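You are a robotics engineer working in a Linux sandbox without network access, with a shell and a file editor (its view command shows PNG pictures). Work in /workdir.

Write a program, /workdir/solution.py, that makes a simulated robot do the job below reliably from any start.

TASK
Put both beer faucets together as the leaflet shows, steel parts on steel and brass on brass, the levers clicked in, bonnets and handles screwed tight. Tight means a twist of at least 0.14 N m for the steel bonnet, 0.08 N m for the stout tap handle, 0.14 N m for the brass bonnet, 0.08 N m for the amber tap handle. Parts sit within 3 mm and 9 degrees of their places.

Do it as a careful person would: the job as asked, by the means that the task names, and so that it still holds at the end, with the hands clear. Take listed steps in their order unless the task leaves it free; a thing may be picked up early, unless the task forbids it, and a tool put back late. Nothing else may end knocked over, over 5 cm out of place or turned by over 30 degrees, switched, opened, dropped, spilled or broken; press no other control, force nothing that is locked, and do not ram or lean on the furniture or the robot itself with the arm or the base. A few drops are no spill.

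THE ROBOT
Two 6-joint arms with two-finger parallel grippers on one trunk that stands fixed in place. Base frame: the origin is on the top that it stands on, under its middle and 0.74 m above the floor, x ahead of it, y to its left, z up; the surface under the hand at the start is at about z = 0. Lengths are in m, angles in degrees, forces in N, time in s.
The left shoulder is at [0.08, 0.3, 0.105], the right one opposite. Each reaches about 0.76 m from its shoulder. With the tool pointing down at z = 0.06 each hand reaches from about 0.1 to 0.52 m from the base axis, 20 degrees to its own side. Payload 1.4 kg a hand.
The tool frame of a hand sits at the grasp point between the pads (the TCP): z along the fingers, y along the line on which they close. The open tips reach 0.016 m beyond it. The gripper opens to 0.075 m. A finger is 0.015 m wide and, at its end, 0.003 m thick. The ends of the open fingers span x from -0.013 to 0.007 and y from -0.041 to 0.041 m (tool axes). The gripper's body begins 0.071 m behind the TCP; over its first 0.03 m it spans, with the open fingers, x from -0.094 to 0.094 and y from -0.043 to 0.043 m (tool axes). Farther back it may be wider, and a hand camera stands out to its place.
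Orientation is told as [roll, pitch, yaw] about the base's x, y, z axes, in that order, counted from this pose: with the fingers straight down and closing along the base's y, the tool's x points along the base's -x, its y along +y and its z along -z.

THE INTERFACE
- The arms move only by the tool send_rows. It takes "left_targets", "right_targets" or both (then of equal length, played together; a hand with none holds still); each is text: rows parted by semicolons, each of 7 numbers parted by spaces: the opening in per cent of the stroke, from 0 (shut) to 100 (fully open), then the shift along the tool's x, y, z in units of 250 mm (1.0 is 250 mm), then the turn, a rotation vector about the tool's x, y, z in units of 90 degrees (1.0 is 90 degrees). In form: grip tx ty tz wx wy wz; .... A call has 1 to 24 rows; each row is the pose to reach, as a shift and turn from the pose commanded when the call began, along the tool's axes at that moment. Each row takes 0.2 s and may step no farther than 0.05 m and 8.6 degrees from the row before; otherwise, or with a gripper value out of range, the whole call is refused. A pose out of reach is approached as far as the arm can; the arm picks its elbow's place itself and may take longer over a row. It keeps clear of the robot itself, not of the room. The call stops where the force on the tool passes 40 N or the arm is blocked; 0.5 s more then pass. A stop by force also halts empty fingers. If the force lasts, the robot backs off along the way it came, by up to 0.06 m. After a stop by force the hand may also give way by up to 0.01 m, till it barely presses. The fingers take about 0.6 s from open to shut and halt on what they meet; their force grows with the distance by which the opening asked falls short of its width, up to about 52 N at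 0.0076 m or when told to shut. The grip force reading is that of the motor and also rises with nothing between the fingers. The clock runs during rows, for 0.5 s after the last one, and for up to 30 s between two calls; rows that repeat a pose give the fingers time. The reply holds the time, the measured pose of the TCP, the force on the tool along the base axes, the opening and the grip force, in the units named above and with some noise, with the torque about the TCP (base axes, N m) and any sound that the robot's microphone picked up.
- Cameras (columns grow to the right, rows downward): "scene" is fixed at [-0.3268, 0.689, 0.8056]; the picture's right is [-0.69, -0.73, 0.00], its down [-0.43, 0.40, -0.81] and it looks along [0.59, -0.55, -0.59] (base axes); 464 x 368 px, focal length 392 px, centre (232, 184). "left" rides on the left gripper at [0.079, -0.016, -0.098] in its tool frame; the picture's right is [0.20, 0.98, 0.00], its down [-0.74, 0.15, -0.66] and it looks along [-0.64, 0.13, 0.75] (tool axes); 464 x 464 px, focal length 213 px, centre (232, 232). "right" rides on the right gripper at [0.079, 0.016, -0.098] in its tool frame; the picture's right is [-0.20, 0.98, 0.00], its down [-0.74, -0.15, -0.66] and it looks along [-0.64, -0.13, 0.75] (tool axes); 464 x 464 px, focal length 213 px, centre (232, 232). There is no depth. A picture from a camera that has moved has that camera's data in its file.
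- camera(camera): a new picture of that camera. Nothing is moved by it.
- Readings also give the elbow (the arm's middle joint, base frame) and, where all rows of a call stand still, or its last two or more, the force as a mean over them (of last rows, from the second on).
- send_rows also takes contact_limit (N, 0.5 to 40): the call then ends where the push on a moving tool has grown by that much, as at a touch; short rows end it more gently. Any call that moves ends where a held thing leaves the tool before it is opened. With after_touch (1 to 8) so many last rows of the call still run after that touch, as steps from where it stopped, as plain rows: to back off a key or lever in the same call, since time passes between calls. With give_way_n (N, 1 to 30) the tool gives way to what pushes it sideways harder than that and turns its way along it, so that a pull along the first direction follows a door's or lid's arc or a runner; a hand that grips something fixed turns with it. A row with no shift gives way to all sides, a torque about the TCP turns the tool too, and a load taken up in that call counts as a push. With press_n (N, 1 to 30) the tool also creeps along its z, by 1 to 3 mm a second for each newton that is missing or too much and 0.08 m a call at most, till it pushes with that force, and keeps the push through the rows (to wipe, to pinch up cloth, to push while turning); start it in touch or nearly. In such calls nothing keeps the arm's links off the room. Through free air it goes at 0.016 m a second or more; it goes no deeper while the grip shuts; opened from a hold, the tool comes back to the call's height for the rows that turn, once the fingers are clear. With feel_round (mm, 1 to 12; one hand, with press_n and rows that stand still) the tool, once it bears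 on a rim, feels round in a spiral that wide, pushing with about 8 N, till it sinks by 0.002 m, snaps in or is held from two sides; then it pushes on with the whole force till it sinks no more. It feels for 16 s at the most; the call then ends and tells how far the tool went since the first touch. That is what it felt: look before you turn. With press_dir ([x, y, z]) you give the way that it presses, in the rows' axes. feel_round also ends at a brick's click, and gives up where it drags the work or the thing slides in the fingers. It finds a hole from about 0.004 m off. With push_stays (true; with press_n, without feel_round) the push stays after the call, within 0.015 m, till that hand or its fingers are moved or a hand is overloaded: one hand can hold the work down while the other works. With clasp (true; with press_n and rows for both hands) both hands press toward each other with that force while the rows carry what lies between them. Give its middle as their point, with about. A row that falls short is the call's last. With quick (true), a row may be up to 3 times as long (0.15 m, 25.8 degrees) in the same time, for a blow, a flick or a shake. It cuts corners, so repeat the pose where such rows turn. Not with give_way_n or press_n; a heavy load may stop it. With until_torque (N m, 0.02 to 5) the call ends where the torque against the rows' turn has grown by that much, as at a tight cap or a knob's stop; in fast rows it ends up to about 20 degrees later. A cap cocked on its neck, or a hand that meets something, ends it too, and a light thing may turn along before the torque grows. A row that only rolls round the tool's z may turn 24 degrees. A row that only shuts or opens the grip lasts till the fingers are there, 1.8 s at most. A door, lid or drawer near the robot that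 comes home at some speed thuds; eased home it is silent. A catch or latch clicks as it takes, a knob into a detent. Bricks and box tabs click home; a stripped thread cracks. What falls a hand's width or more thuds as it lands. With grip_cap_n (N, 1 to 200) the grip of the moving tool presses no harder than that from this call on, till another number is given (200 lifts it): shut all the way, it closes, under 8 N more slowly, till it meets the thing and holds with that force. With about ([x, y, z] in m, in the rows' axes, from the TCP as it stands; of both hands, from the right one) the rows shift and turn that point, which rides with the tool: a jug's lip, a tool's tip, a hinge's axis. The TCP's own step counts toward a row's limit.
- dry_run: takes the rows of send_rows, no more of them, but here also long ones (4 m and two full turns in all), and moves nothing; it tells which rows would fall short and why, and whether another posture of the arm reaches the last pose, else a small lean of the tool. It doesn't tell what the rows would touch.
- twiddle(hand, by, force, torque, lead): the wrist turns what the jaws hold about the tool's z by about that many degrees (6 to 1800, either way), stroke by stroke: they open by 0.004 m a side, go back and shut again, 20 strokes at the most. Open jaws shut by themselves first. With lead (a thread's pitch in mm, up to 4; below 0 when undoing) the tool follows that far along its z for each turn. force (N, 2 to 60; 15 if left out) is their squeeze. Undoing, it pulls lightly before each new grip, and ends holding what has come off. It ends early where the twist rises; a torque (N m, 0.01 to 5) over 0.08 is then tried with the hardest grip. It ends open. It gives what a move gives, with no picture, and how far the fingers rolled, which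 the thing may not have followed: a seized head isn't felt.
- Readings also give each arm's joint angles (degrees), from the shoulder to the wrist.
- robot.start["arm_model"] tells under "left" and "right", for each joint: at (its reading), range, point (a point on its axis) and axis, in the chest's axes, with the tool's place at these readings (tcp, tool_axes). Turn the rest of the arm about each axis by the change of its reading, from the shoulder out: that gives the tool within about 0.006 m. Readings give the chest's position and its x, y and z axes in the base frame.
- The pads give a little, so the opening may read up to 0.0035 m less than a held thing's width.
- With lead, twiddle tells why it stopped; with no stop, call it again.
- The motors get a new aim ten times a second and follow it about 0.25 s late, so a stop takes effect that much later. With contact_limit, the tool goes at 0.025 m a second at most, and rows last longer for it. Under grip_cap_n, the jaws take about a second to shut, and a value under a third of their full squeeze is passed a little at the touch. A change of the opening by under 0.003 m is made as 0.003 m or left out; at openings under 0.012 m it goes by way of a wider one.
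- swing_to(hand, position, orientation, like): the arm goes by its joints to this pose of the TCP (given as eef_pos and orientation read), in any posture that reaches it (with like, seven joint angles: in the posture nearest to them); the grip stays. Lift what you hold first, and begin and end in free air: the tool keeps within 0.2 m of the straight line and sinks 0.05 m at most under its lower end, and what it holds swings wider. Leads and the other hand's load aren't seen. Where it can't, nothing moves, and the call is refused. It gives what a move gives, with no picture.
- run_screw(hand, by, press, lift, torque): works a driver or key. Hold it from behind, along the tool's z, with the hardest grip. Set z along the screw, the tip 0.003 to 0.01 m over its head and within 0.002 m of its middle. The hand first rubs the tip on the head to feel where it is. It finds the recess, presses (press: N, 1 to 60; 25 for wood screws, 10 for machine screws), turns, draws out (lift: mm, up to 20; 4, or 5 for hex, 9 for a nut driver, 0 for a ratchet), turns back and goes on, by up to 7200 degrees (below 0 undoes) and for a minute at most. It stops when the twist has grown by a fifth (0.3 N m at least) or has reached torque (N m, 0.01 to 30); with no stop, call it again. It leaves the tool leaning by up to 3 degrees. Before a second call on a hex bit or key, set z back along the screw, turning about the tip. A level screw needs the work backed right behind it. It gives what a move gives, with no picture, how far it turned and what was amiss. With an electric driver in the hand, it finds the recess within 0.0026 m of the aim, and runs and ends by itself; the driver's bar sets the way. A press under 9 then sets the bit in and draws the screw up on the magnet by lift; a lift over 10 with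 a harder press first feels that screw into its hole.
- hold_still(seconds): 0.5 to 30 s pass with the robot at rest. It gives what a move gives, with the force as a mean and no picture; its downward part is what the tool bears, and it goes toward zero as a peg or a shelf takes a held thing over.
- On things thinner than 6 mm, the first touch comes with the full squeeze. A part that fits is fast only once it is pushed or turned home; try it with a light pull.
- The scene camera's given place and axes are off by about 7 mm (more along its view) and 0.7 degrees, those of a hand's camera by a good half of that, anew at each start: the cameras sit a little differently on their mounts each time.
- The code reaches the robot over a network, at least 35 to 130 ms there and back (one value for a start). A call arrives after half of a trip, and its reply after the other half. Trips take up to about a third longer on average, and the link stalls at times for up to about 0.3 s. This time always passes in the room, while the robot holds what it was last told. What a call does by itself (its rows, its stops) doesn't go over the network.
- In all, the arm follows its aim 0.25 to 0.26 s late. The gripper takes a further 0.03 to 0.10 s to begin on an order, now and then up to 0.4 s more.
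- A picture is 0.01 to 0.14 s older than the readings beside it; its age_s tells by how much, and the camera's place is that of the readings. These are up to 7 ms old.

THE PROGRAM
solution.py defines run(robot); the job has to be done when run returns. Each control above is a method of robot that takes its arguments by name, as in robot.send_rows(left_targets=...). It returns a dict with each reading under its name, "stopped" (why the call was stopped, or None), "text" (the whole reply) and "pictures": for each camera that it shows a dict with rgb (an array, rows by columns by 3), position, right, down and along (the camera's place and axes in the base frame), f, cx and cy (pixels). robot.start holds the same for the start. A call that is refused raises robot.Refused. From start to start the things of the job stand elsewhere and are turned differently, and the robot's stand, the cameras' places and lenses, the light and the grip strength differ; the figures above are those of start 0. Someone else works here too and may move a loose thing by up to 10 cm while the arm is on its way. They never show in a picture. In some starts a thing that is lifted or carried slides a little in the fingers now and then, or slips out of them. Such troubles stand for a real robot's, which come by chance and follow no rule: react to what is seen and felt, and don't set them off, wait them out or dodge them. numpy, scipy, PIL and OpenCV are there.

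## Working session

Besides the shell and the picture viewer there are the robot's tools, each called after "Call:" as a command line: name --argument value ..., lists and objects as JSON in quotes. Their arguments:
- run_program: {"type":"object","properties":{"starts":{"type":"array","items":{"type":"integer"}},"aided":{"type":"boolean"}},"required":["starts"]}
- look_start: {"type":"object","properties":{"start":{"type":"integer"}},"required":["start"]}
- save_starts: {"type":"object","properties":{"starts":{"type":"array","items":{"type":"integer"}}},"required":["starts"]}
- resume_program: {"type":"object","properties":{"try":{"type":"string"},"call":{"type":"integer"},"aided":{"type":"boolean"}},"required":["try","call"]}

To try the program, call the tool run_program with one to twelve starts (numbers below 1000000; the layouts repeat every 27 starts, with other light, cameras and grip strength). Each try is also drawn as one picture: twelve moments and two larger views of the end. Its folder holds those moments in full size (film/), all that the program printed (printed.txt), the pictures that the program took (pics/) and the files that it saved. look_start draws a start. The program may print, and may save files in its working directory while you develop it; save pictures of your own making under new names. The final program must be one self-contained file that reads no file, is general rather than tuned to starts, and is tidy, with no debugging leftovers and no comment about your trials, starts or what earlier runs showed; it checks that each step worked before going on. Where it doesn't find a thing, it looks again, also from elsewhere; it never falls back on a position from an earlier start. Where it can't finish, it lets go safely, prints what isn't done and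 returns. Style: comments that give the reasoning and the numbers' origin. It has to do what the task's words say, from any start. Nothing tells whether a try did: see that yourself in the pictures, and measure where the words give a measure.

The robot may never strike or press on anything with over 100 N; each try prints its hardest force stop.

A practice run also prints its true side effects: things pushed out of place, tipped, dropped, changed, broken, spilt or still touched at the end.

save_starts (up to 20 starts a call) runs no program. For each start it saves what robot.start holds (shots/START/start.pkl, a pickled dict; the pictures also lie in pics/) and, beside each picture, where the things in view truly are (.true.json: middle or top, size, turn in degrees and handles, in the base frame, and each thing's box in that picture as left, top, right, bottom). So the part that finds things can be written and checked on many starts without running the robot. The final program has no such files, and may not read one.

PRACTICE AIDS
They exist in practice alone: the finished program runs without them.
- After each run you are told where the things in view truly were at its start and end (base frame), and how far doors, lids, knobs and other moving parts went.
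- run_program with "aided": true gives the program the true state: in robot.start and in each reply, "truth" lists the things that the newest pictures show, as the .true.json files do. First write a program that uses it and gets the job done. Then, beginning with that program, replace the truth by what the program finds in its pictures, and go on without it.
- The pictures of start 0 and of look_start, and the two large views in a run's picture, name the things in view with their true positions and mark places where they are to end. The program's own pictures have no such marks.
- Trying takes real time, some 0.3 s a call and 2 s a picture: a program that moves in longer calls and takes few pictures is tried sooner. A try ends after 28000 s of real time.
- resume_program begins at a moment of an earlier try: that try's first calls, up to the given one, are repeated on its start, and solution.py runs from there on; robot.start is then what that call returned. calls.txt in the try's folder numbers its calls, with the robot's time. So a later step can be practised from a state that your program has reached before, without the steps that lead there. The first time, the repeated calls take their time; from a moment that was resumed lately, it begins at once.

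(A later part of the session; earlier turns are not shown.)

View /workdir/tmp/m.png

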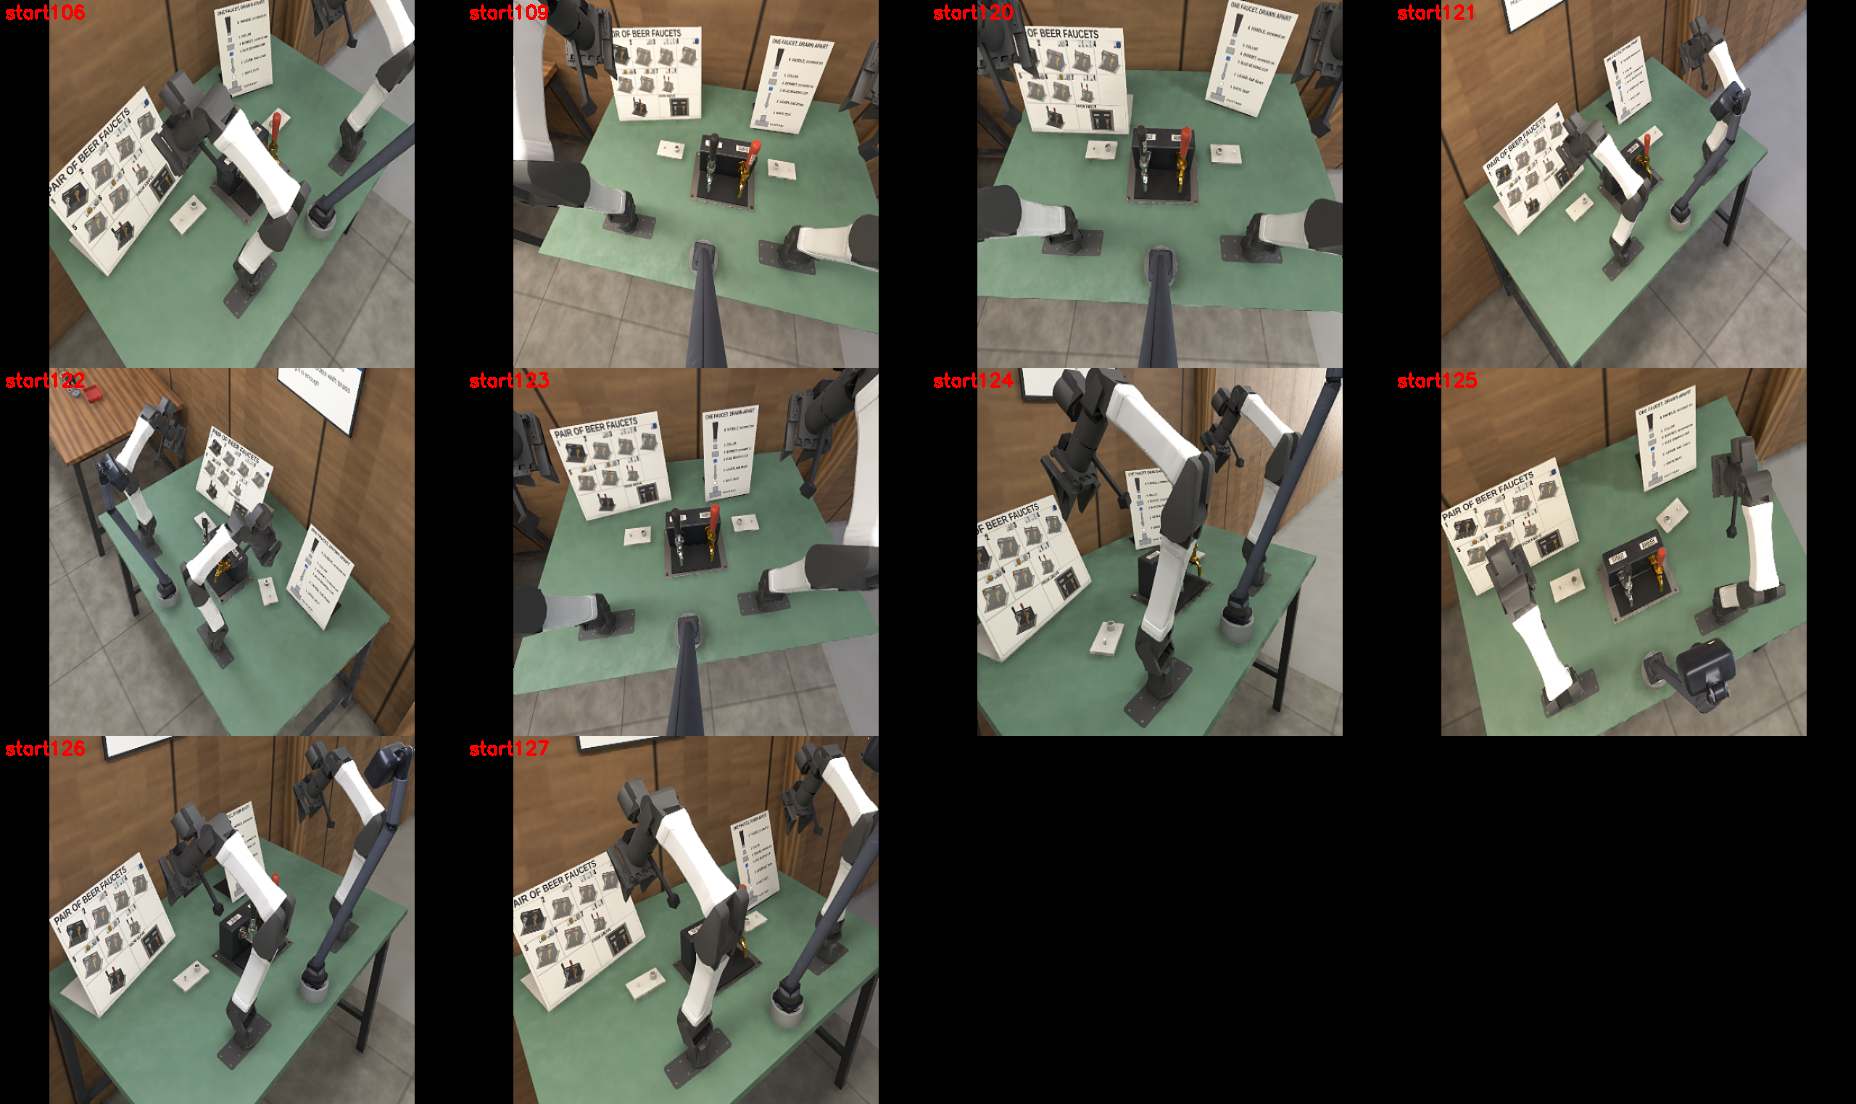

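```bash
cd /workdir && cmp solution.py tmp/final_093.py && echo same && wc solution.py && python3 -m py_compile solution.py && echo compiles && grep -nE "open\(|pickle|np\.load|imread|imwrite|truth|\.save\(" solution.py | head; grep -n "^import\|^from" solution.py
```

```text
same
  3185  19914 160716 solution.py
compiles
971:    def open(self, opening):
2457:            arm.open(opening)  # the robot judges a move by the jaws as they stand
2544:        arm.open(opening)
2891:        arm.open(opening)
2973:            arm.open(opening)
2996:                arm.open(opening)
12:import contextlib
13:import copy
14:import itertools
15:import re
17:import cv2
18:import numpy as np
19:from scipy.optimize import least_squares
20:from scipy.spatial.transform import Rotation
```

Call:
run_program --starts '[134,129,132,128]' --aided false

```text
start 134: the program ran to its end; ended at 2172 s after 1427 calls; force stops 0; side effects: faucet handle0 is still touched; picture: runs/096_start134/film.png
truly, at the start (base frame, m): lever seat middle [0.431, 0.134, 0.005], turned -1.0 degrees; lever seat middle [0.439, -0.265, 0.005], turned 163.0 degrees; steel bonnet middle [0.509, 0.012, 0.009], turned -34.0 degrees; brass lever middle [0.182, 0.125, 0.011], turned -84.0 degrees; brass bonnet middle [0.268, 0.345, 0.009], turned -106.0 degrees; amber tap handle middle [0.141, -0.075, 0.011], turned -6.0 degrees; drying board middle [0.36, 0.305, 0.014], turned -90.0 degrees; drying board middle [0.36, -0.205, 0.014], turned -90.0 degrees; faucet parts card middle [0.556, -0.32, 0.142], turned -94.0 degrees; leaflet middle [0.574, 0.388, 0.133], turned -77.0 degrees
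truly, at the end (base frame, m): steel collar middle [0.234, 0.11, 0.147], turned 141.0 degrees; brass collar middle [0.234, -0.01, 0.147], turned 145.0 degrees; steel lever middle [0.235, 0.11, 0.136], turned 142.0 degrees; steel bonnet middle [0.235, 0.11, 0.132], turned -40.0 degrees; stout tap handle middle [0.191, 0.075, 0.211], turned 173.0 degrees; brass lever middle [0.235, -0.01, 0.136], turned 90.0 degrees; brass bonnet middle [0.235, -0.01, 0.132], turned 179.0 degrees; amber tap handle middle [0.141, -0.075, 0.011], turned -6.0 degrees; drying board middle [0.36, -0.205, 0.014], turned -90.0 degrees; drying board middle [0.36, 0.305, 0.014], turned -90.0 degrees
wn.
Mishap: there is no room to put the stout handle down.
Mishap: there is no room to put the stout handle down.
Mishap: there is no room to put the stout handle down.
Mishap: there is no room to put the stout handle down.
Mishap: there is no room to put the stout handle down.
Mishap: there is no room to put the stout handle down.
Mishap: there is no room to put the stout handle down.
Mishap: there is no room to put the stout handle down.
Mishap: there is no room to put the stout handle down.
Mishap: there is no room to put the stout handle down.
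Mishap: there is no room to put the stout handle down.
Mishap: there is no room to put the stout handle down.
Mishap: there is no room to put the stout handle down.
Mishap: there is no room to put the stout handle down.
Mishap: there is no room to put the stout handle down.
Mishap: there is no room to put the stout handle down.
Mishap: there is no room to put the stout handle down.
Mishap: there is no room to put the stout handle down.
Mishap: there is no room to put the stout handle down.
Mishap: there is no room to put the stout handle down.
Mishap: there is no room to put the stout handle down.
Mishap: there is no room to put the stout handle down.
Mishap: there is no room to put the stout handle down.
Mishap: there is no room to put the stout handle down.
Mishap: there is no room to put the stout handle down.
Mishap: there is no room to put the stout handle down.
Mishap: there is no room to put the stout handle down.
Mishap: there is no room to put the stout handle down.
Mishap: there is no room to put the stout handle down.
Mishap: there is no room to put the stout handle down.
Mishap: there is no room to put the stout handle down.
Mishap: there is no room to put the stout handle down.
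Mishap: there is no room to put the stout handle down.
Mishap: there is no room to put the stout handle down.
Mishap: there is no room to put the stout handle down.
Mishap: there is no room to put the stout handle down.
Mishap: there is no room to put the stout handle down.
Mishap: there is no room to put the stout handle down.
Mishap: there is no room to put the stout handle down.
Mishap: there is no room to put the stout handle down.
Mishap: there is no room to put the stout handle down.
Mishap: there is no room to put the stout handle down.
Mishap: there is no room to put the stout handle down.
Mishap: there is no room to put the stout handle down.
Not done on the steel faucet: handle.
Not done on the brass faucet: handle.

start 129: the program ran to its end; ended at 2485 s after 1480 calls; force stops 0; side effects: none; picture: runs/096_start129/film.png
truly, at the start (base frame, m): bearing cup middle [0.011, 0.108, 0.006], turned -163.0 degrees; steel collar middle [0.112, 0.376, 0.007], turned 97.0 degrees; bearing cup middle [0.187, -0.298, 0.006], turned -159.0 degrees; brass collar middle [-0.049, -0.262, 0.007], turned -43.0 degrees; steel lever middle [0.098, -0.062, 0.016], turned -146.0 degrees; steel bonnet middle [0.261, -0.316, 0.009], turned -115.0 degrees; stout tap handle middle [0.325, 0.222, 0.011], turned -51.0 degrees; brass lever middle [0.32, 0.288, 0.007], turned 83.0 degrees; brass bonnet middle [-0.035, 0.333, 0.009], turned -18.0 degrees; amber tap handle middle [0.313, -0.199, 0.011], turned 3.0 degrees; leaflet middle [0.479, 0.421, 0.133], turned -72.0 degrees; drying board middle [0.24, -0.185, 0.014], turned -70.0 degrees; drying board middle [0.25, 0.286, 0.014], turned -86.0 degrees; faucet parts card middle [0.499, -0.237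, 0.142], turned -113.0 degrees
truly, at the end (base frame, m): steel collar middle [0.136, 0.11, 0.147], turned -16.0 degrees; brass collar middle [0.135, -0.01, 0.147], turned 93.0 degrees; steel bonnet middle [0.135, 0.11, 0.132], turned -11.0 degrees; stout tap handle middle [0.135, 0.109, 0.207], turned -159.0 degrees; brass bonnet middle [0.135, -0.01, 0.132], turned 91.0 degrees; amber tap handle middle [0.135, -0.011, 0.207], turned -146.0 degrees; faucet parts card middle [0.499, -0.237, 0.142], turned -113.0 degrees; leaflet middle [0.479, 0.421, 0.133], turned -72.0 degrees; drying board middle [0.25, 0.286, 0.014], turned -86.0 degrees; drying board middle [0.24, -0.185, 0.014], turned -70.0 degrees
Mishap: the steel collar isn't where it was seen.
The steel faucet is put together.
The brass faucet is put together.

start 132: the program ran to its end; ended at 2625 s after 1591 calls; force stops 0; side effects: none; picture: runs/096_start132/film.png
truly, at the start (base frame, m): lever seat middle [0.406, 0.362, 0.005], turned 2.0 degrees; bearing cup middle [0.259, 0.32, 0.006], turned 151.0 degrees; steel collar middle [0.306, 0.326, 0.007], turned 47.0 degrees; bearing cup middle [0.3, -0.155, 0.006], turned 91.0 degrees; steel lever middle [0.141, 0.078, 0.007], turned 105.0 degrees; steel bonnet middle [0.102, 0.104, 0.009], turned -165.0 degrees; stout tap handle middle [0.454, 0.403, 0.011], turned 35.0 degrees; brass lever middle [0.576, 0.196, 0.007], turned 51.0 degrees; brass bonnet middle [0.337, 0.515, 0.009], turned 68.0 degrees; amber tap handle middle [0.132, 0.043, 0.011], turned 60.0 degrees; faucet parts card middle [0.44, -0.221, 0.142], turned -151.0 degrees; drying board middle [0.213, 0.004, 0.014], turned -108.0 degrees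; drying board middle [0.612, 0.315, 0.014], turned -135.0 degrees
truly, at the end (base frame, m): steel collar middle [0.386, 0.265, 0.147], turned -65.0 degrees; brass collar middle [0.301, 0.18, 0.147], turned -24.0 degrees; steel bonnet middle [0.385, 0.265, 0.132], turned -109.0 degrees; stout tap handle middle [0.385, 0.265, 0.207], turned 149.0 degrees; brass bonnet middle [0.301, 0.18, 0.132], turned 1.0 degrees; amber tap handle middle [0.3, 0.181, 0.207], turned -16.0 degrees; faucet parts card middle [0.44, -0.221, 0.142], turned -151.0 degrees; drying board middle [0.612, 0.315, 0.014], turned -135.0 degrees
Mishap: the steel lever slipped out.
Mishap: the steel lever wasn't in the jaws (0.0 mm).
Mishap: the stout handle has left its faucet.
The steel faucet is put together.
The brass faucet is put together.

start 128: the program ran to its end; ended at 2210 s after 1284 calls; force stops 0; side effects: none; picture: runs/096_start128/film.png
truly, at the start (base frame, m): lever seat middle [0.119, 0.0, 0.005], turned 76.0 degrees; steel collar middle [0.13, 0.443, 0.007], turned 96.0 degrees; lever seat middle [0.342, -0.109, 0.005], turned -62.0 degrees; bearing cup middle [0.448, -0.216, 0.006], turned -67.0 degrees; brass collar middle [0.279, -0.146, 0.007], turned 7.0 degrees; steel lever middle [0.422, -0.142, 0.007], turned -100.0 degrees; steel bonnet middle [0.255, -0.299, 0.009], turned 121.0 degrees; stout tap handle middle [0.177, 0.353, 0.011], turned -133.0 degrees; brass lever middle [0.422, 0.053, 0.007], turned 81.0 degrees; brass bonnet middle [0.433, 0.102, 0.009], turned -148.0 degrees; amber tap handle middle [0.143, -0.139, 0.011], turned 73.0 degrees; drying board middle [0.36, 0.305, 0.014], turned -90.0 degrees; drying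 board middle [0.36, -0.205, 0.014], turned -90.0 degrees; faucet parts card middle [0.577, -0.168, 0.142], turned -90.0 degrees; leaflet middle [0.583, 0.425, 0.133], turned -70.0 degrees
truly, at the end (base frame, m): steel collar middle [0.235, 0.111, 0.147], turned -49.0 degrees; brass collar middle [0.235, -0.01, 0.147], turned 0.0 degrees; steel bonnet middle [0.235, 0.11, 0.132], turned -149.0 degrees; stout tap handle middle [0.236, 0.11, 0.206], turned -44.0 degrees; brass bonnet middle [0.235, -0.01, 0.132], turned -147.0 degrees; amber tap handle middle [0.235, -0.01, 0.207], turned 61.0 degrees; drying board middle [0.36, 0.305, 0.014], turned -90.0 degrees; drying board middle [0.36, -0.205, 0.014], turned -90.0 degrees; leaflet middle [0.583, 0.425, 0.133], turned -70.0 degrees; faucet parts card middle [0.577, -0.168, 0.142], turned -90.0 degrees
The steel faucet is put together.
The brass faucet is put together.
```

```bash
cd /workdir && uniq -c runs/096_start134/printed.txt | head -30; ls runs/096_start134 runs/096_start134/pics | head -30; grep -n "no room to put" solution.py; ls src dev
```

```text
      1 Mishap: the steel lever wasn't in the jaws (14.0 mm).
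      1 Mishap: a pose is out of the left hand's reach.
    159 Mishap: there is no room to put the stout handle down.
      1 Not done on the steel faucet: handle.
      1 Not done on the brass faucet: handle.
runs/096_start134:
calls.txt
film
film.png
pics
printed.txt
solution.py

runs/096_start134/pics:
000_left.json
000_left.png
000_right.json
000_right.png
000_scene.json
000_scene.png
008_left.json
008_left.png
012_left.json
012_left.png
015_left.json
015_left.png
019_left.json
019_left.png
024_left.json
024_left.png
027_left.json
027_left.png
032_left.json
032_left.png
036_left.json
2620:            raise Trouble(f"there is no room to put the {part.name} down")
dev:
an1.py
an10.py
an11.py
an12.py
an13.py
an14.py
an15.py
an16.py
an17.py
an18.py
an19.py
an2.py
an20.py
an21.py
an22.py
an23.py
an24.py
an25.py
an26.py
an27.py
an28.py
an29.py
an3.py
an30.py
an31.py
an32.py
an4.py
an5.py
an6.py
an7.py
an8.py
an9.py
base0.py
crop.py
dry.py
dry2.py
errfit.py
final.py
g1.py
gfit.py
h.py
kba.py
kba2.py
kin.py
kp.py
lib.py
mk.sh
mm.py
mo.py
mont.py
ortho.py
plot.py
r1.py
reach.py
res.sh
sba.py
sfit.py
sfit2.py
sfm.py
shp.py
shp2.py
st.py
sub.py
t1.py
t2.py
t3.py
t4.py
t_cal.py
t_sur.py
why.py
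x0.py
x1.py
x10.py
x18.py
x2.py
x20.py
x21.py
x22.py
x3.py
x30.py
x31.py
x4.py
x5.py
x6.py
x7.py
x8.py
x9.py

src:
a_kin.py
b_edges.py
c_models.py
c_shapes.py
d_arm.py
e_calib.py
f_find.py
g_scene.py
h_plan.py
i_hands.py
j_job.py
k_run.py
```

View /workdir/runs/096_start134/film.png

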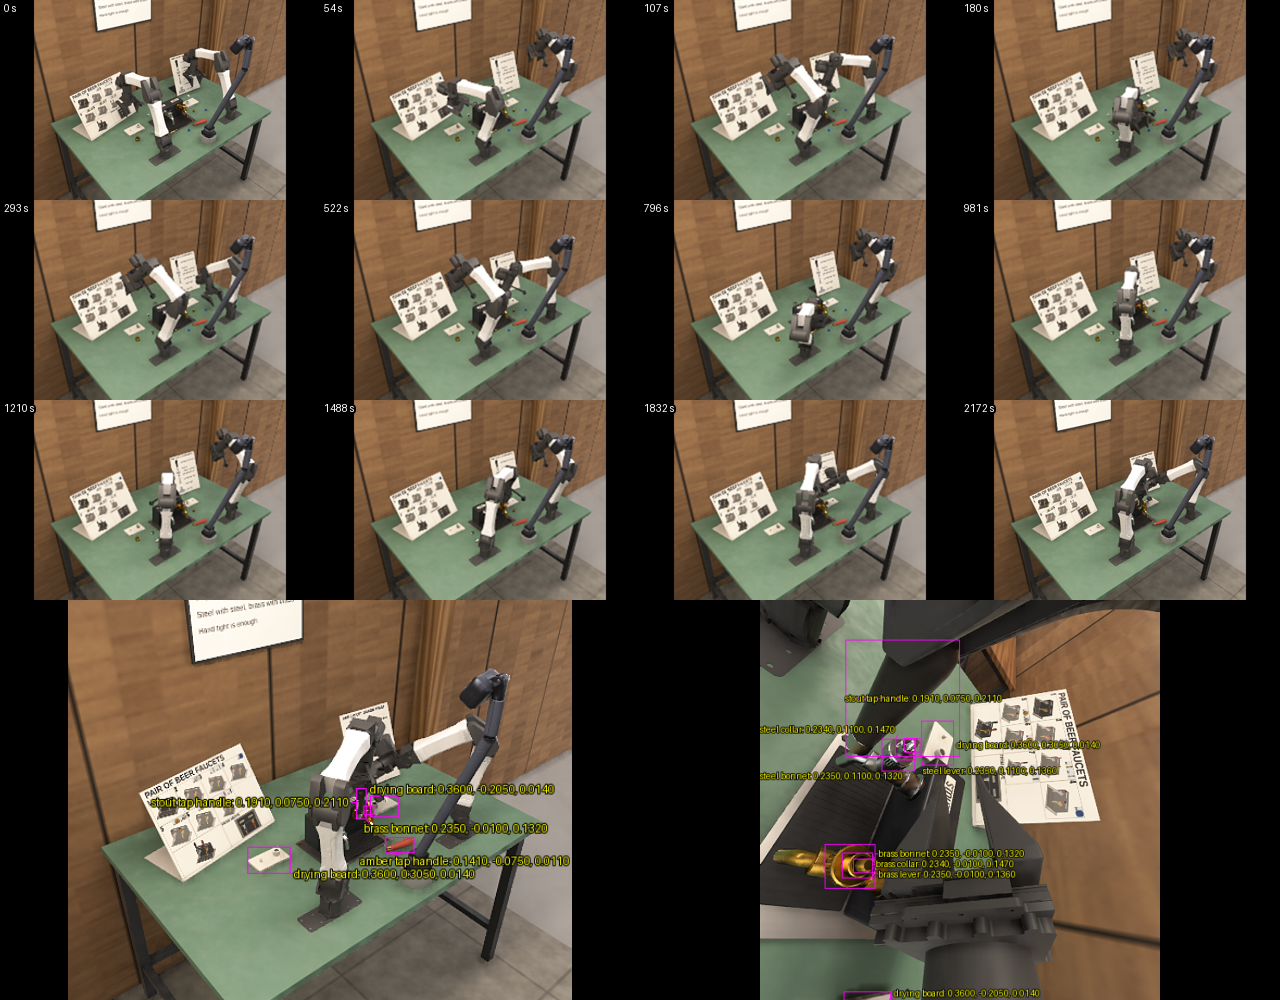

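```bash
cd /workdir && sed -n 2585,2660p solution.py; echo -------; sed -n 2835,3185p solution.py
```

```text
            postures, eyes = room.viewpoints(watcher, target, (farthest - 0.1, farthest),
                                             (45 * DEG, 90 * DEG), 20000, 0.03)
            aside = abs(unit(eyes - target) @ across)
            usable = (room.in_sight(watcher, postures, eyes, foot) & (aside > 0.45)
                      & ((eyes - target) @ self.arm.pose()[1][:, 2] > -0.05))
            merit = aside - 3 * np.linalg.norm(eyes - target, axis=1)
            if room.visit(watcher, postures[usable], merit[usable]):
                return True
        return False

    def watch(self):
        """Finds with both hands' cameras how the rod sits in the jaws; tells whether it shows."""
        arm = self.arm
        self.check_grip()
        tcp, axes = arm.pose()
        own, other = arm.look(), self.arms[-arm.side].look()
        other.blocked |= other.silhouette([
            tcp + on_finger(piece, finger, arm.width) @ axes.T
            for piece in FINGER_PIECES + [GRIPPER_BODY] for finger in (-1, 1)])
        foot, axis, contrasts = self.part.seek([own, other], *self.hold.part_pose(arm), axes)
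        hold = Hold.on(arm, foot, axis, centred=False)
        if contrasts[1] > 0.45:
            self.note(hold)
        return contrasts[1] > 0.45

    def set_aside(self, faucet=None):
        """Puts the part in hand on the bare mat; with a faucet, where it can be taken there."""
        arm, part, hold, opening = self.arm, self.part, self.hold, self.width + 13 * MM
        for foot, axis, spin in self.planner.resting_places(arm, part, hold, opening, faucet):
            tcp, axes = hold.tool(foot, spin, part_frame(axis))
            arrived = self.approach(arm, tcp, axes, (LIFT * UP, 0 * UP))
            self.check_grip()
            if arrived:
                break
        else:
            raise Trouble(f"there is no room to put the {part.name} down")
        arm.glide(tcp + 6 * MM * UP, axes, 6 * MM)
        arm.glide(tcp - 2 * MM * UP, axes, 2 * MM)
        self.scene.put(part, hold.part_pose(arm)[0] * [1, 1, 0] + foot[2] * UP, axis)
        self.forget()
        self.back_off(arm, opening, LIFT * UP)

    def get_free(self):
        """After a mishap: puts down what is carried, and draws back from whatever is near."""
        if self.part:
            self.check_grip()
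            foot = self.hold.part_pose(self.arm)[0]
            # Straight up frees it from a neck or a lever.
            self.back_off(self.arm, 0.0, (LIFT if foot[2] < 0.1 else STEM * MM + 25 * MM) * UP)
            self.set_aside()
        for arm in self.arms.values():
            if self.room.clearance(arm, arm.motors)[0] < 8 * MM:
                backward = -arm.pose()[1][:, 2]
                self.back_off(arm, max(arm.opening, arm.width + 10 * MM), 40 * MM * backward)

    def move_aside(self, part):
        """Takes a part out of another's way; tells whether a hand could get at it."""
        for pick in self.planner.picks(part, self.arms.values())[:1]:
            if self.take(part, pick.arm, None):
                self.set_aside()
                return True
        return False

    def make_room(self, part):
        """Sees to it that a part can be taken: by a closer look, or by moving a neighbour.

        Only if neither helps may a rod be taken with an awkward hold.
        """
        arms, planner = self.arms.values(), self.planner
        self.inspect(part)
        if planner.picks(part, arms):
            return
        near = [other for other in self.scene.loose_parts()
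                if other is not part and level_distance(other.middle(), part.middle()) < 0.13]
        near.sort(key=lambda other: (
            not planner.picks(part, arms, ignore=[other.name]),
-------
        for push, offset in zip((4, 6, 8, 8, 8, 8), OFFSETS[[0, 0, 2, 1, 3, 4]]):
            aims = arm.motors_for(*hold.tool(goal + turn(2, facing) @ np.r_[offset, 0], facing))
            arm.play(arm.pushing(aims, -push * UP) + DITHER)
            self.hands.check_grip()
            if push > 4 and hold.part_pose(arm)[0][2] < goal[2] - 1 * MM:
                break

    def withdraw(self, arm, hold, opening, faucet):
        tcp, axes = arm.pose()
        tops = [part.foot[2] + part.shape.length for part in self.scene.parts
                if part.faucet is faucet]
        way = -40 * MM * axes[:, 2] if hold.lean > 40 * DEG else np.maximum(
            max(tops + [faucet.rim[2]]) + 25 * MM - tcp[2], 20 * MM) * unit(UP - axes[:, 2])
        self.hands.back_off(arm, opening, way)

    def regrip(self, part, holds, width, sweep, load=0 * UP, sink=0.0):
        """Sets open jaws round a part on a faucet. Gives the arm, the hold and the free facings.

        They span up to `sweep`, clockwise, and leave room to push with `load` and to `sink`.
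        """
        faucet, height, opening = part.faucet, part.foot[2] - part.faucet.rim[2], width + 11 * MM
        for _ in range(8):
            options = []
            for arm in self.arms.values():
                for rank, hold in enumerate(holds):
                    heights = height + np.array([-sink, 4 * MM])
                    comfort = self.planner.at_faucet(arm, hold, faucet, heights, opening,
                                                     [part.name])
                    aims = arm.pushing(arm.motors_for(*hold.tool(part.foot, FACINGS)),
                                       turn(2, FACINGS) @ load)
                    comfort[joint_room(aims) < 3 * DEG] = -1
                    facings, ease = best_run(comfort, sweep)
                    nearness = level_distance(arm.pose()[0], faucet.rim) < 0.1
                    if len(facings) > 3:
                        merit = len(facings) + 5 * ease - rank + 2 * nearness
                        options.append((merit, arm, hold, facings))
            if not options:
                break
            _, arm, hold, facings = max(options, key=lambda option: option[0])
            middle = facings[len(facings) // 2]
            tcp, axes = hold.tool(part.foot, middle)
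            if self.hands.approach(arm, tcp, axes, (-45 * MM * axes[:, 2], 0 * UP), opening):
                arm.glide(tcp, axes)
                arm.settle(tcp, axes, TIP_CORNERS.mean(0), 0.8 * MM)
                self.stroke(arm, hold, part.foot, middle, facings[0])
                return arm, hold, facings
        raise Trouble(f"no hand can get at the {part.name} on its faucet")

    def click(self, part):
        """Stands a lever upright in its neck, and presses it straight down till it snaps in."""
        faucet, fitting = part.faucet, FITTINGS[LEVER]
        # Wide jaws catch it even if it has toppled by 20 mm, and right it one way at a time.
        holds = [Hold.from_end(lean * DEG, 32 * MM) for lean in (22, 29, 36)]
        arm, hold, facings = self.regrip(part, holds, 45 * MM, 90 * DEG, [0, 0, -28], 10 * MM)
        opening = arm.opening
        arm.shut(10)
        arm.open(opening)
        self.stroke(arm, hold, part.foot, facings[0], facings[-1])
        arm.settle(*hold.tool(part.foot, facings[-1]), TIP_CORNERS.mean(0), 0.8 * MM)
        self.take_hold(arm, hold, part, 45)
        start, pushes = arm.motors.copy(), [0]
        arm.heard.clear()
        # The catch takes at 15 to 18 N.
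        for push in (8, 12, 15, 18, 21, 24, 28):
            forces = np.linspace(pushes[-1], push, 4)
            arm.play([arm.pushing(start, -force * UP) for force in forces])
            pushes.append(push)
            if "snap" in "".join(arm.heard):
                break
        clicked = "snap" in "".join(arm.heard)
        arm.relax()
        if clicked:
            self.scene.put(part, faucet.at(fitting.home))
        self.withdraw(arm, hold, 24 * MM, faucet)
        if not clicked:
            raise Trouble(f"the {part.name} didn't click")

    def stroke(self, arm, hold, foot, first, last, load=0 * UP):
        """Swings the hand about a part's axis, from one facing to another."""
        facings = np.linspace(first, last, int(abs(last - first) / (5.5 * DEG)) + 2)[1:]
        arm.trace(*hold.tool(foot, facings), turn(2, facings) @ load)

    def take_hold(self, arm, hold, part, force):
        """Shuts the jaws on a part on a faucet, which has to be there."""
        faucet, width = part.faucet, width_at(part.shape, hold)
        arm.shut(force)
        if not grips(arm, width):
            self.withdraw(arm, hold, width + 12 * MM, faucet)
            part.faucet = None
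            raise Lost(part, "has left its faucet", faucet.rim)

    def run_down(self, part):
        """Turns a part down the rest of its thread, with a grip that slips at the end."""
        thread = THREADS[part.shape]
        arm, hold, facings = self.regrip(part, thread.running_holds, 2 * part.shape.radius,
                                         np.clip(part.to_turn, 45 * DEG, 150 * DEG))
        opening, first = arm.opening, facings[0]
        while True:
            last = max(facings[-1], first - part.to_turn)
            self.take_hold(arm, hold, part, 20)
            part.to_turn -= first - last
            self.stroke(arm, hold, part.foot, first, last, -1.5 * UP)
            arm.play([arm.motors_for(*hold.tool(part.foot, last))] * 2, opening)
            if part.to_turn < 10 * DEG:
                break
            self.stroke(arm, hold, part.foot, last, first)
        self.withdraw(arm, hold, opening, part.faucet)

    def tighten(self, part):
        """Gives a part short firm turns; tells whether it stood the twist through two of them."""
        thread = THREADS[part.shape]
        arm, hold, facings = self.regrip(part, thread.firm_holds, 2 * part.shape.radius,
                                         thread.sweep, thread.load)
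        opening, stops, twists = arm.opening, np.linspace(facings[0], facings[-1], 7), []

        def felt_stroke(load):
            felt = []
            for first, last in zip(stops, stops[1:]):
                try:
                    self.stroke(arm, hold, part.foot, first, last, load)
                    felt.append(arm.twist(part.faucet.at(thread.pivot), last))
                except Blocked:
                    # To push, the soft wrist trails its aim by 14 degrees, which the robot may
                    # take for being stuck. That takes the load off; go on with a little less.
                    load = 0.9 * load
                    arm.lean_on(turn(2, last) @ load)
            if len(felt) < 3:
                raise Trouble(f"the hand can't turn the {part.name}")
            return np.mean(felt[1:])

        while True:
            # The same stroke with open jaws tells how much of the reading is the joints' friction.
            idle = felt_stroke(0 * UP)
            self.stroke(arm, hold, part.foot, facings[-1], facings[0])
            self.take_hold(arm, hold, part, thread.grip)
            arm.lean_on(turn(2, facings[0]) @ thread.load)
            twists.append(felt_stroke(thread.load) - idle)
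            arm.relax()
            arm.open(opening)
            arm.find_aim()
            tight = np.sum(np.array(twists) > thread.twist) >= 2
            # A thread that has turned so freely twice is far from its end.
            if tight or len(twists) == (4 if max(twists) > 0.7 * thread.twist else 2):
                break
            self.stroke(arm, hold, part.foot, facings[-1], facings[0])
        self.withdraw(arm, hold, opening, part.faucet)
        return tight

    def straighten(self, part):
        """Stands a handle upright: its lever stays wherever it is left within some 3 degrees."""
        thread = THREADS[HANDLE]
        # The swinging hand strays by up to 5 mm, and its open jaws must not nudge the handle.
        arm, hold, facings = self.regrip(part, thread.running_holds, 2 * HANDLE.radius + 16 * MM,
                                         90 * DEG)
        opening, ends, aim = arm.opening, facings[[0, -1]], part.foot
        for _ in range(5):
            # The jaws centre it along one line at a time, and the camera judges one at a time.
            for before, facing in (ends[[0, 0]], ends):
                self.stroke(arm, hold, part.foot, before, facing)
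                self.take_hold(arm, hold, part, 15)
                arm.settle(*hold.tool(aim, facing), TIP_CORNERS.mean(0), 0.6 * MM)
                arm.open(opening)
            views = [arm.look()]
            self.stroke(arm, hold, part.foot, ends[1], ends[0])
            views.append(arm.look())
            foot, axis, _ = part.fit(views, part.foot, UP, 1.5 * MM, 2 * DEG, (8, 5, 3, 2, 1.5),
                                     by_paint=False)
            # Its lean about the lever's ball tells where its middle is as well as its place does.
            by_place = foot + HANDLE.length / 2 * axis - part.foot
            by_lean = (part.middle() - part.faucet.at(thread.pivot))[2] * axis
            miss = (by_place + by_lean) / 2 * [1, 1, 0]
            off, aim = np.linalg.norm(miss), aim - 0.6 * miss
            if off < 1.2 * MM:
                break
        self.withdraw(arm, hold, opening, part.faucet)
        if off > 2 * MM:  # the task allows 3 mm, and the pictures may err by 1 mm
            raise Trouble(f"the {part.name} stands {off / MM:.0f} mm off")

    def screw(self, part):
        """Screws a part that stands on its thread tight."""
        faucet, fitting = part.faucet, FITTINGS[part.shape]
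        for more in np.array([0, 90, 180, 360, 720]) * DEG:
            part.to_turn += more
            if part.to_turn > 10 * DEG:
                share = part.to_turn / THREAD_LENGTH / 2
                self.scene.put(part, faucet.at(fitting.home + share * (fitting.end - fitting.home)))
                self.run_down(part)
            self.scene.put(part, faucet.at(fitting.home))
            if self.tighten(part):
                return
        raise Trouble(f"the {part.name} won't come tight")

    def place(self, part, faucet):
        self.hands.fetch(part, faucet)
        fitting = FITTINGS[part.shape]
        facing = self.bring_over(faucet, part.shape is HANDLE)
        arm, hold, width = self.hands.arm, self.hands.hold, self.hands.width
        try:
            self.lower(faucet, facing)
            if part.shape is LEVER:
                self.lodge(faucet, facing)
            if part.shape is HANDLE:
                self.start_thread(faucet, facing)
            self.hands.check_grip()
        except Trouble:
            # If it left the jaws past the mouth, it has most likely gone on; its check will tell.
            if grips(arm, width) or hold.part_pose(arm)[0][2] > faucet.at(fitting.mouth)[2]:
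                raise
        self.hands.forget()
        part.faucet, part.to_turn = faucet, THREAD_LENGTH
        falls_home = part.shape in (SEAT, CUP, COLLAR)
        self.scene.put(part, faucet.at(fitting.home if falls_home else fitting.end))
        self.withdraw(arm, hold, width + 10 * MM, faucet)

    def start_thread(self, faucet, facing):
        """Turns the handle in hand as far as there is room, so that it stands when let go."""
        hands = self.hands
        comfort = self.planner.ways_on(hands.arm, hands.hold, hands.part, faucet, hands.width)
        ahead = np.roll(comfort, -1 - abs(FACINGS - facing).argmin())[::-1]
        room = np.argmin(np.r_[ahead[1:9] > 0.12, False]) * 7.5 * DEG
        foot = faucet.at(FITTINGS[HANDLE].end)
        self.stroke(hands.arm, hands.hold, foot, facing, facing - room, -2 * UP)

    def look_into(self, part):
        """Checks from above that a seat or a cup sits in its neck."""
        scene, room, faucet, foot = self.scene, self.room, part.faucet, part.foot
        arm = min(self.arms.values(), key=lambda arm: level_distance(arm.pose()[0], faucet.rim))
        postures, eyes = room.viewpoints(arm, faucet.rim, (0.08, 0.13), (0, 15 * DEG), 30000,
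                                         12 * MM)
        merit = (-np.linalg.norm(eyes - faucet.rim, axis=1)
                 - 0.02 * abs(postures - arm.motors).max(1))
        shows = shows_seat if part.shape is SEAT else shows_cup
        if room.visit(arm, postures, merit) and shows(scene.look(arm), faucet):
            return
        # A neck may be too dark to tell, and a second seat in it would spoil the faucet. So
        # only finding the part elsewhere proves that it isn't in there.
        part.faucet = None
        scene.put(part, None)
        try:
            scene.look_round(faucet.rim)
            beside = part.foot is not None and scene.confirm(part, scene.close_views(part))
        except Trouble:
            beside = False
        if beside:
            raise Trouble(f"the {part.name} fell beside its faucet")
        part.faucet = faucet
        scene.put(part, foot)

    def feel_for(self, part):
        """Checks by its width that a collar sits round the lever."""
        arm, hold, _ = self.regrip(part, RING_HOLDS, 2 * COLLAR.radius, 30 * DEG)
        opening = arm.opening
        self.take_hold(arm, hold, part, 10)
        self.withdraw(arm, hold, opening, part.faucet)

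    def search(self, kind, faucet):
        """The part for this step. If it isn't known where, looks again, also under the rods."""
        scene = self.scene
        if self.part_for(kind, faucet).foot is None:
            scene.take_stock(scene.survey(scene.spots()))
        # A rod that lies on another part is raised by it.
        rods = [part for part in scene.loose_parts() if part.is_rod and part not in self.lifted]
        rods.sort(key=lambda rod: rod.shape.radius + scene.support(rod.middle()) - rod.middle()[2])
        for rod in rods:
            if self.part_for(kind, faucet).foot is None and rod.foot is not None:
                place = rod.middle()
                if self.hands.move_aside(rod):
                    self.lifted.append(rod)
                    scene.look_round(place)
        part = self.part_for(kind, faucet)
        if part.foot is None:
            raise Trouble(f"the {part.name} can't be found")
        return part

    def fit(self, kind, faucet):
        """Does one step of the leaflet on one faucet, or what is left of it."""
        part = self.search(kind, faucet)
        if part.faucet is None:
            self.place(part, faucet)
        {SEAT: self.look_into, LEVER: self.click, CUP: self.look_into, BONNET: self.screw,
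         COLLAR: self.feel_for, HANDLE: self.screw}[part.shape](part)

    def finish(self, faucet):
        """Leaves a faucet's handle upright; comes last, when no more work can nudge it."""
        if self.part_for("handle", faucet).faucet is None:
            self.fit("handle", faucet)
        self.straighten(self.part_for("handle", faucet))

    def insist(self, step, *arguments):
        """Tries a step till it is done, clearing up after each mishap. Tells whether it is."""
        for _ in range(10):
            try:
                if self.hands.part:
                    self.hands.get_free()
                step(*arguments)
                return True
            except Exception as trouble:  # a fit or a plan that breaks down is a mishap too
                print(f"Mishap: {trouble}.")
                self.recover(trouble)
        return False

    def recover(self, trouble):
        """Empties and frees both hands, and looks for a part that got lost."""
        for _ in range(3):
            try:
                self.hands.get_free()
                if isinstance(trouble, Lost):
                    trouble.part.inverted, trouble.part.tumbled = False, not trouble.part.is_rod
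                    self.scene.put(trouble.part, None)
                    self.scene.look_round(trouble.place)
                return
            except Exception as further:
                print(f"Mishap: {further}.")
                trouble = further if isinstance(further, Lost) else trouble


def best_run(comfort, sweep):
    """The longest clockwise run of free FACINGS within `sweep`, and its least comfort."""
    count = round(sweep / (7.5 * DEG)) + 1
    runs = [np.roll(comfort[::-1], k + 1)[:count] for k in range(len(comfort))]
    runs = [run[:np.argmin(np.r_[run > 0.12, False])] for run in runs]
    k = max(range(len(runs)), key=lambda k: (len(runs[k]), runs[k].min(initial=1), runs[k].sum()))
    return FACINGS[k] - 7.5 * DEG * np.arange(len(runs[k])), runs[k].min(initial=1)


def width_at(shape, hold):
    """How wide a part is where the pads take it."""
    return 2 * shape.radius_at(hold.gap() + np.arange(0, 15, 3) * MM).max()


LEAFLET = ("seat", "lever", "cup", "bonnet", "collar", "handle")  # each on both faucets in turn


def run(robot):
    job, undone = Job(robot), {}
    if not job.insist(job.look_over):
        print("Not done: nothing is fitted, as the table couldn't be made out.")
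    for kind in LEAFLET:
        for faucet in job.faucets:
            if faucet in undone or not job.insist(job.fit, kind, faucet):
                undone.setdefault(faucet, []).append(kind)
    for faucet in job.faucets:
        if faucet not in undone and not job.insist(job.finish, faucet):
            undone[faucet] = ["standing the handle upright"]
    for arm in job.arms.values():
        job.insist(job.room.park, arm)
    for faucet in job.faucets:
        if faucet in undone:
            print(f"Not done on the {faucet.metal} faucet: {', '.join(undone[faucet])}.")
        else:
            print(f"The {faucet.metal} faucet is put together.")
```

```bash
cd /workdir && tail -n 14 runs/096_start134/calls.txt | cut -c1-330; echo; grep -n "out of the" solution.py; grep -n "^def \|^class \|^    def " solution.py | sed -n '/class Arm/,$p' | cut -c1-110 | tr '\n' ' ' | cut -c1-9000
```

```text
1414 2157.2 s send_rows
1415 2158.2 s send_rows
1416 2159.5 s send_rows
1417 2160.5 s send_rows
1418 2161.8 s send_rows
1419 2162.7 s send_rows
1420 2164.0 s send_rows
1421 2165.0 s send_rows
1422 2166.3 s send_rows
1423 2167.3 s send_rows
1424 2168.5 s send_rows
1425 2169.5 s send_rows
1426 2170.8 s send_rows
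1427 2171.8 s send_rows

273:    """Points on a model's edges, with the edges' directions and the way out of the body."""
894:            raise OutOfReach(f"a pose is out of the {self.name} hand's reach")
1029:        may reach the table, and the other arm is taken to be out of the way.
783:class Arm: 784:    def __init__(self, robot, side): 798:    def read(self, reply): 810:    def pose(self): 813:    def motors_for(self, tcp, axes): 821:    def rows(self, aims, opening): 833:    def balks_at(self, path): 847:    def spaced(self, path, pace): 857:    def play(self, path, opening=None, pace=1.0, **options): 882:    def pushing(self, motors, force): 888:    def trace(self, tcps, axes, force=0 * UP): 901:    def glide(self, tcp, axes, step=4 * MM): 910:    def shift(self, way): 914:    def rise(self): 929:    def settle(self, tcp, axes, point, tolerance): 940:    def find_aim(self): 949:    def twist(self, pivot, facing): 963:    def lean_on(self, force): 967:    def relax(self): 971:    def open(self, opening): 974:    def shut(self, force): 977:    def look(self): 981:    def posed(self, picture): 987:    def repose(self, view): 1000:class Room: 1001:    def __init__(self, arms): 1006:    def distance(self, points, ignore=(), beyond=0.05): 1018:    def balls(self, arm, motors, opening, load): 1025:    def clearance(self, arm, motors, opening=None, load=None, ignore=(), working=False): 1062:    def route(self, arm, goal, margin=0.015): 1113:    def travel(self, arm, goal): 1133:    def viewpoints(self, arm, target, distances, slants, count=4000, margin=0.02, spot=(232, 125)): 1152:    def in_sight(self, arm, motors, eyes, target, ignore=()): 1159:    def visit(self, arm, postures, merit): 1169:    def park(self, arm, inward=-10 * DEG): 1184:def stand_frame(stand): 1188:def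 nudged(pose, twist, pivot): 1194:def twist_between(a, b, pivot): 1199:def fit_mount(side, views, start=None): 1217:    def model(x): 1225:def find_labels(view): 1258:class Calibration: 1261:    def __init__(self, arms): 1267:    def in_stand(self, pose, stand): 1271:    def joint_twists(self, view, errors): 1277:    def sight(self, view, rough=False, reaches=(7, 5, 3, 2, 1.5)): 1302:    def solve(self): 1340:    def forget(self, arm): 1343:    def review(self, arm, views): 1358:    def measure_mount(self, arm, views): 1381:def ramp(x, zero, one): 1385:def paint(view, mat, stand): 1414:def repaint(view, bright, dark, marks): 1420:    def covered(solids, margin): 1436:class Part: 1439:    def __init__(self, name, shape, mirrors=False, **paints): 1451:    def lying(self, foot, axis): 1457:    def stands(self): 1460:    def needs_tipping(self): 1463:    def turns(self, axis): 1467:    def underside(self): 1472:    def lowest(self): 1475:    def middle(self): 1478:    def solids(self): 1485:    def share(self, paints): 1488:    def outline(self, view, foot, axes): 1496:    def fit(self, views, foot, axis, shifts, turns, reaches, frame=np.eye(3), by_paint=True, 1532:    def seek(self, views, foot, axis, frame): 1554:def contrast_along(view, pixels, normals): 1562:def make_parts(): 1578:class Map: 1583:    def __init__(self, views, spots): 1590:    def level(self, z): 1610:    def cells(self, points): 1613:    def footprint(self, solids, margin): 1620:    def match(self, image, depth, reach, yaws, count): 1645:    def best_views(self, point, count): 1659:def rectangle(half): 1663:def find_robot(map_): 1683:def find_boards(map_, known): 1702:def find_cards(map_, zone): 1725:def find_part(map_, part, known, alike, support): 1772:def shows_seat(view, faucet): 1786:def shows_thread(views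, bonnet): 1797:def shows_cup(view, faucet): 1815:class Scene: 1816:    def __init__(self, robot): 1827:    def by_stand(self, solids): 1830:    def spots(self, half_width=0.54): 1838:    def put(self, part, foot, axis=UP): 1843:    def loose_parts(self): 1846:    def snapshot(self, arm): 1852:    def prepare(self, view): 1870:    def look(self, arm): 1873:    def calibrate(self): 1893:    def find_stand(self): 1904:    def place_stand(self): 1911:    def view_stand(self, arm): 1945:    def survey(self, spots, views=()): 1980:    def view_from_afar(self, arm, spot, earlier_ways, ignore): 1988:    def take_stock(self, views): 2003:    def robot_feet(self): 2006:    def support(self, point): 2012:    def air_under(self, part): 2016:    def find_missing(self, map_): 2032:    def confirm(self, part, views): 2041:    def look_round(self, middle): 2053:    def close_views(self, part, arm=None): 2074:    def refit(self, part, views, reaches=(12, 8, 5, 3, 2, 1.5), ground=None, any_way=False): 2130:class Hold: 2133:    def __init__(self, foot, lean, bank=0.0): 2138:    def on(arm, foot, axis, centred=True): 2149:    def from_end(lean, gap, bank=0.0): 2155:    def from_side(lean, height, depth): 2162:    def slid(self, way): 2165:    def turned(self, height, lean, bank=0.0): 2169:    def gap(self): 2172:    def tool(self, foot, facing, frame=np.eye(3)): 2178:    def part_pose(self, arm): 2182:    def balls(self, shape): 2190:class Fitting: 2197:    def __init__(self, top, mouth, end, home, force): 2209:class Faucet: 2210:    def __init__(self, metal, beer, rim): 2213:    def at(self, height): 2217:class Pick: 2224:    def __init__(self, arm, hold, spin, width, opening, rise, way_out, merit, tips_to): 2229:    def tool(self, part): 2233:def part_frame(axis): 2241:def holds_for(part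): 2260:def tipping_holds(part, leans): 2267:def awkward_ring_holds(shape): 2286:def awkward_rod_holds(shape): 2304:class Planner: 2305:    def __init__(self, scene): 2309:    def spurn(self, arm, tcp, axes): 2312:    def is_spurned(self, arm, motors): 2315:    def comfort(self, arm, tcps, axes, opening, ignore=()): 2329:    def at_faucet(self, arm, hold, faucet, heights, opening, ignore=()): 2334:    def ways_on(self, arm, hold, part, faucet, width): 2339:    def picks(self, part, arms, faucet=None, ignore=(), known=None): 2389:    def swings_free(self, part, hold, tcps, axes, ignore): 2398:    def resting_places(self, arm, part, hold, opening, faucet): 2434:class Lost(Trouble): 2437:    def __init__(self, part, how, place): 2442:def grips(arm, width): 2447:class Hands: 2448:    def __init__(self, scene): 2453:    def approach(self, arm, tcp, axes, shifts, opening=None): 2468:    def inspect(self, part, arm=None): 2477:    def take(self, part, arm, faucet): 2516:    def reach_down(self, part, pick, views): 2541:    def back_off(self, arm, opening, way): 2552:    def note(self, hold): 2555:    def forget(self): 2560:    def check_grip(self): 2566:    def check_hold(self): 2579:    def post_watch(self): 2595:    def watch(self): 2610:    def set_aside(self, faucet=None): 2627:    def get_free(self): 2640:    def move_aside(self, part): 2648:    def make_room(self, part): 2670:    def fetch(self, part, faucet): 2698:class Thread: 2705:    def __init__(self, running_holds, firm_holds, sweep, grip, load, twist, pivot): 2726:class Job: 2727:    def __init__(self, robot): 2735:    def look_over(self): 2743:    def part_for(self, kind, faucet): 2751:    def bring_over(self, faucet, screwed): 2770:    def lower(self, faucet, facing): 2830:    def lodge(self, faucet, facing): 2842: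    def withdraw(self, arm, hold, opening, faucet): 2850:    def regrip(self, part, holds, width, sweep, load=0 * UP, sink=0.0): 2883:    def click(self, part): 2912:    def stroke(self, arm, hold, foot, first, last, load=0 * UP): 2917:    def take_hold(self, arm, hold, part, force): 2926:    def run_down(self, part): 2943:    def tighten(self, part): 2983:    def straighten(self, part): 3013:    def screw(self, part): 3027:    def place(self, part, faucet): 3049:    def start_thread(self, faucet, facing): 3058:    def look_into(self, part): 3083:    def feel_for(self, part): 3090:    def search(self, kind, faucet): 3109:    def fit(self, kind, faucet): 3117:    def finish(self, faucet): 3123:    def insist(self, step, *arguments): 3136:    def recover(self, trouble): 3151:def best_run(comfort, sweep): 3160:def width_at(shape, hold): 3168:def run(robot): 
```

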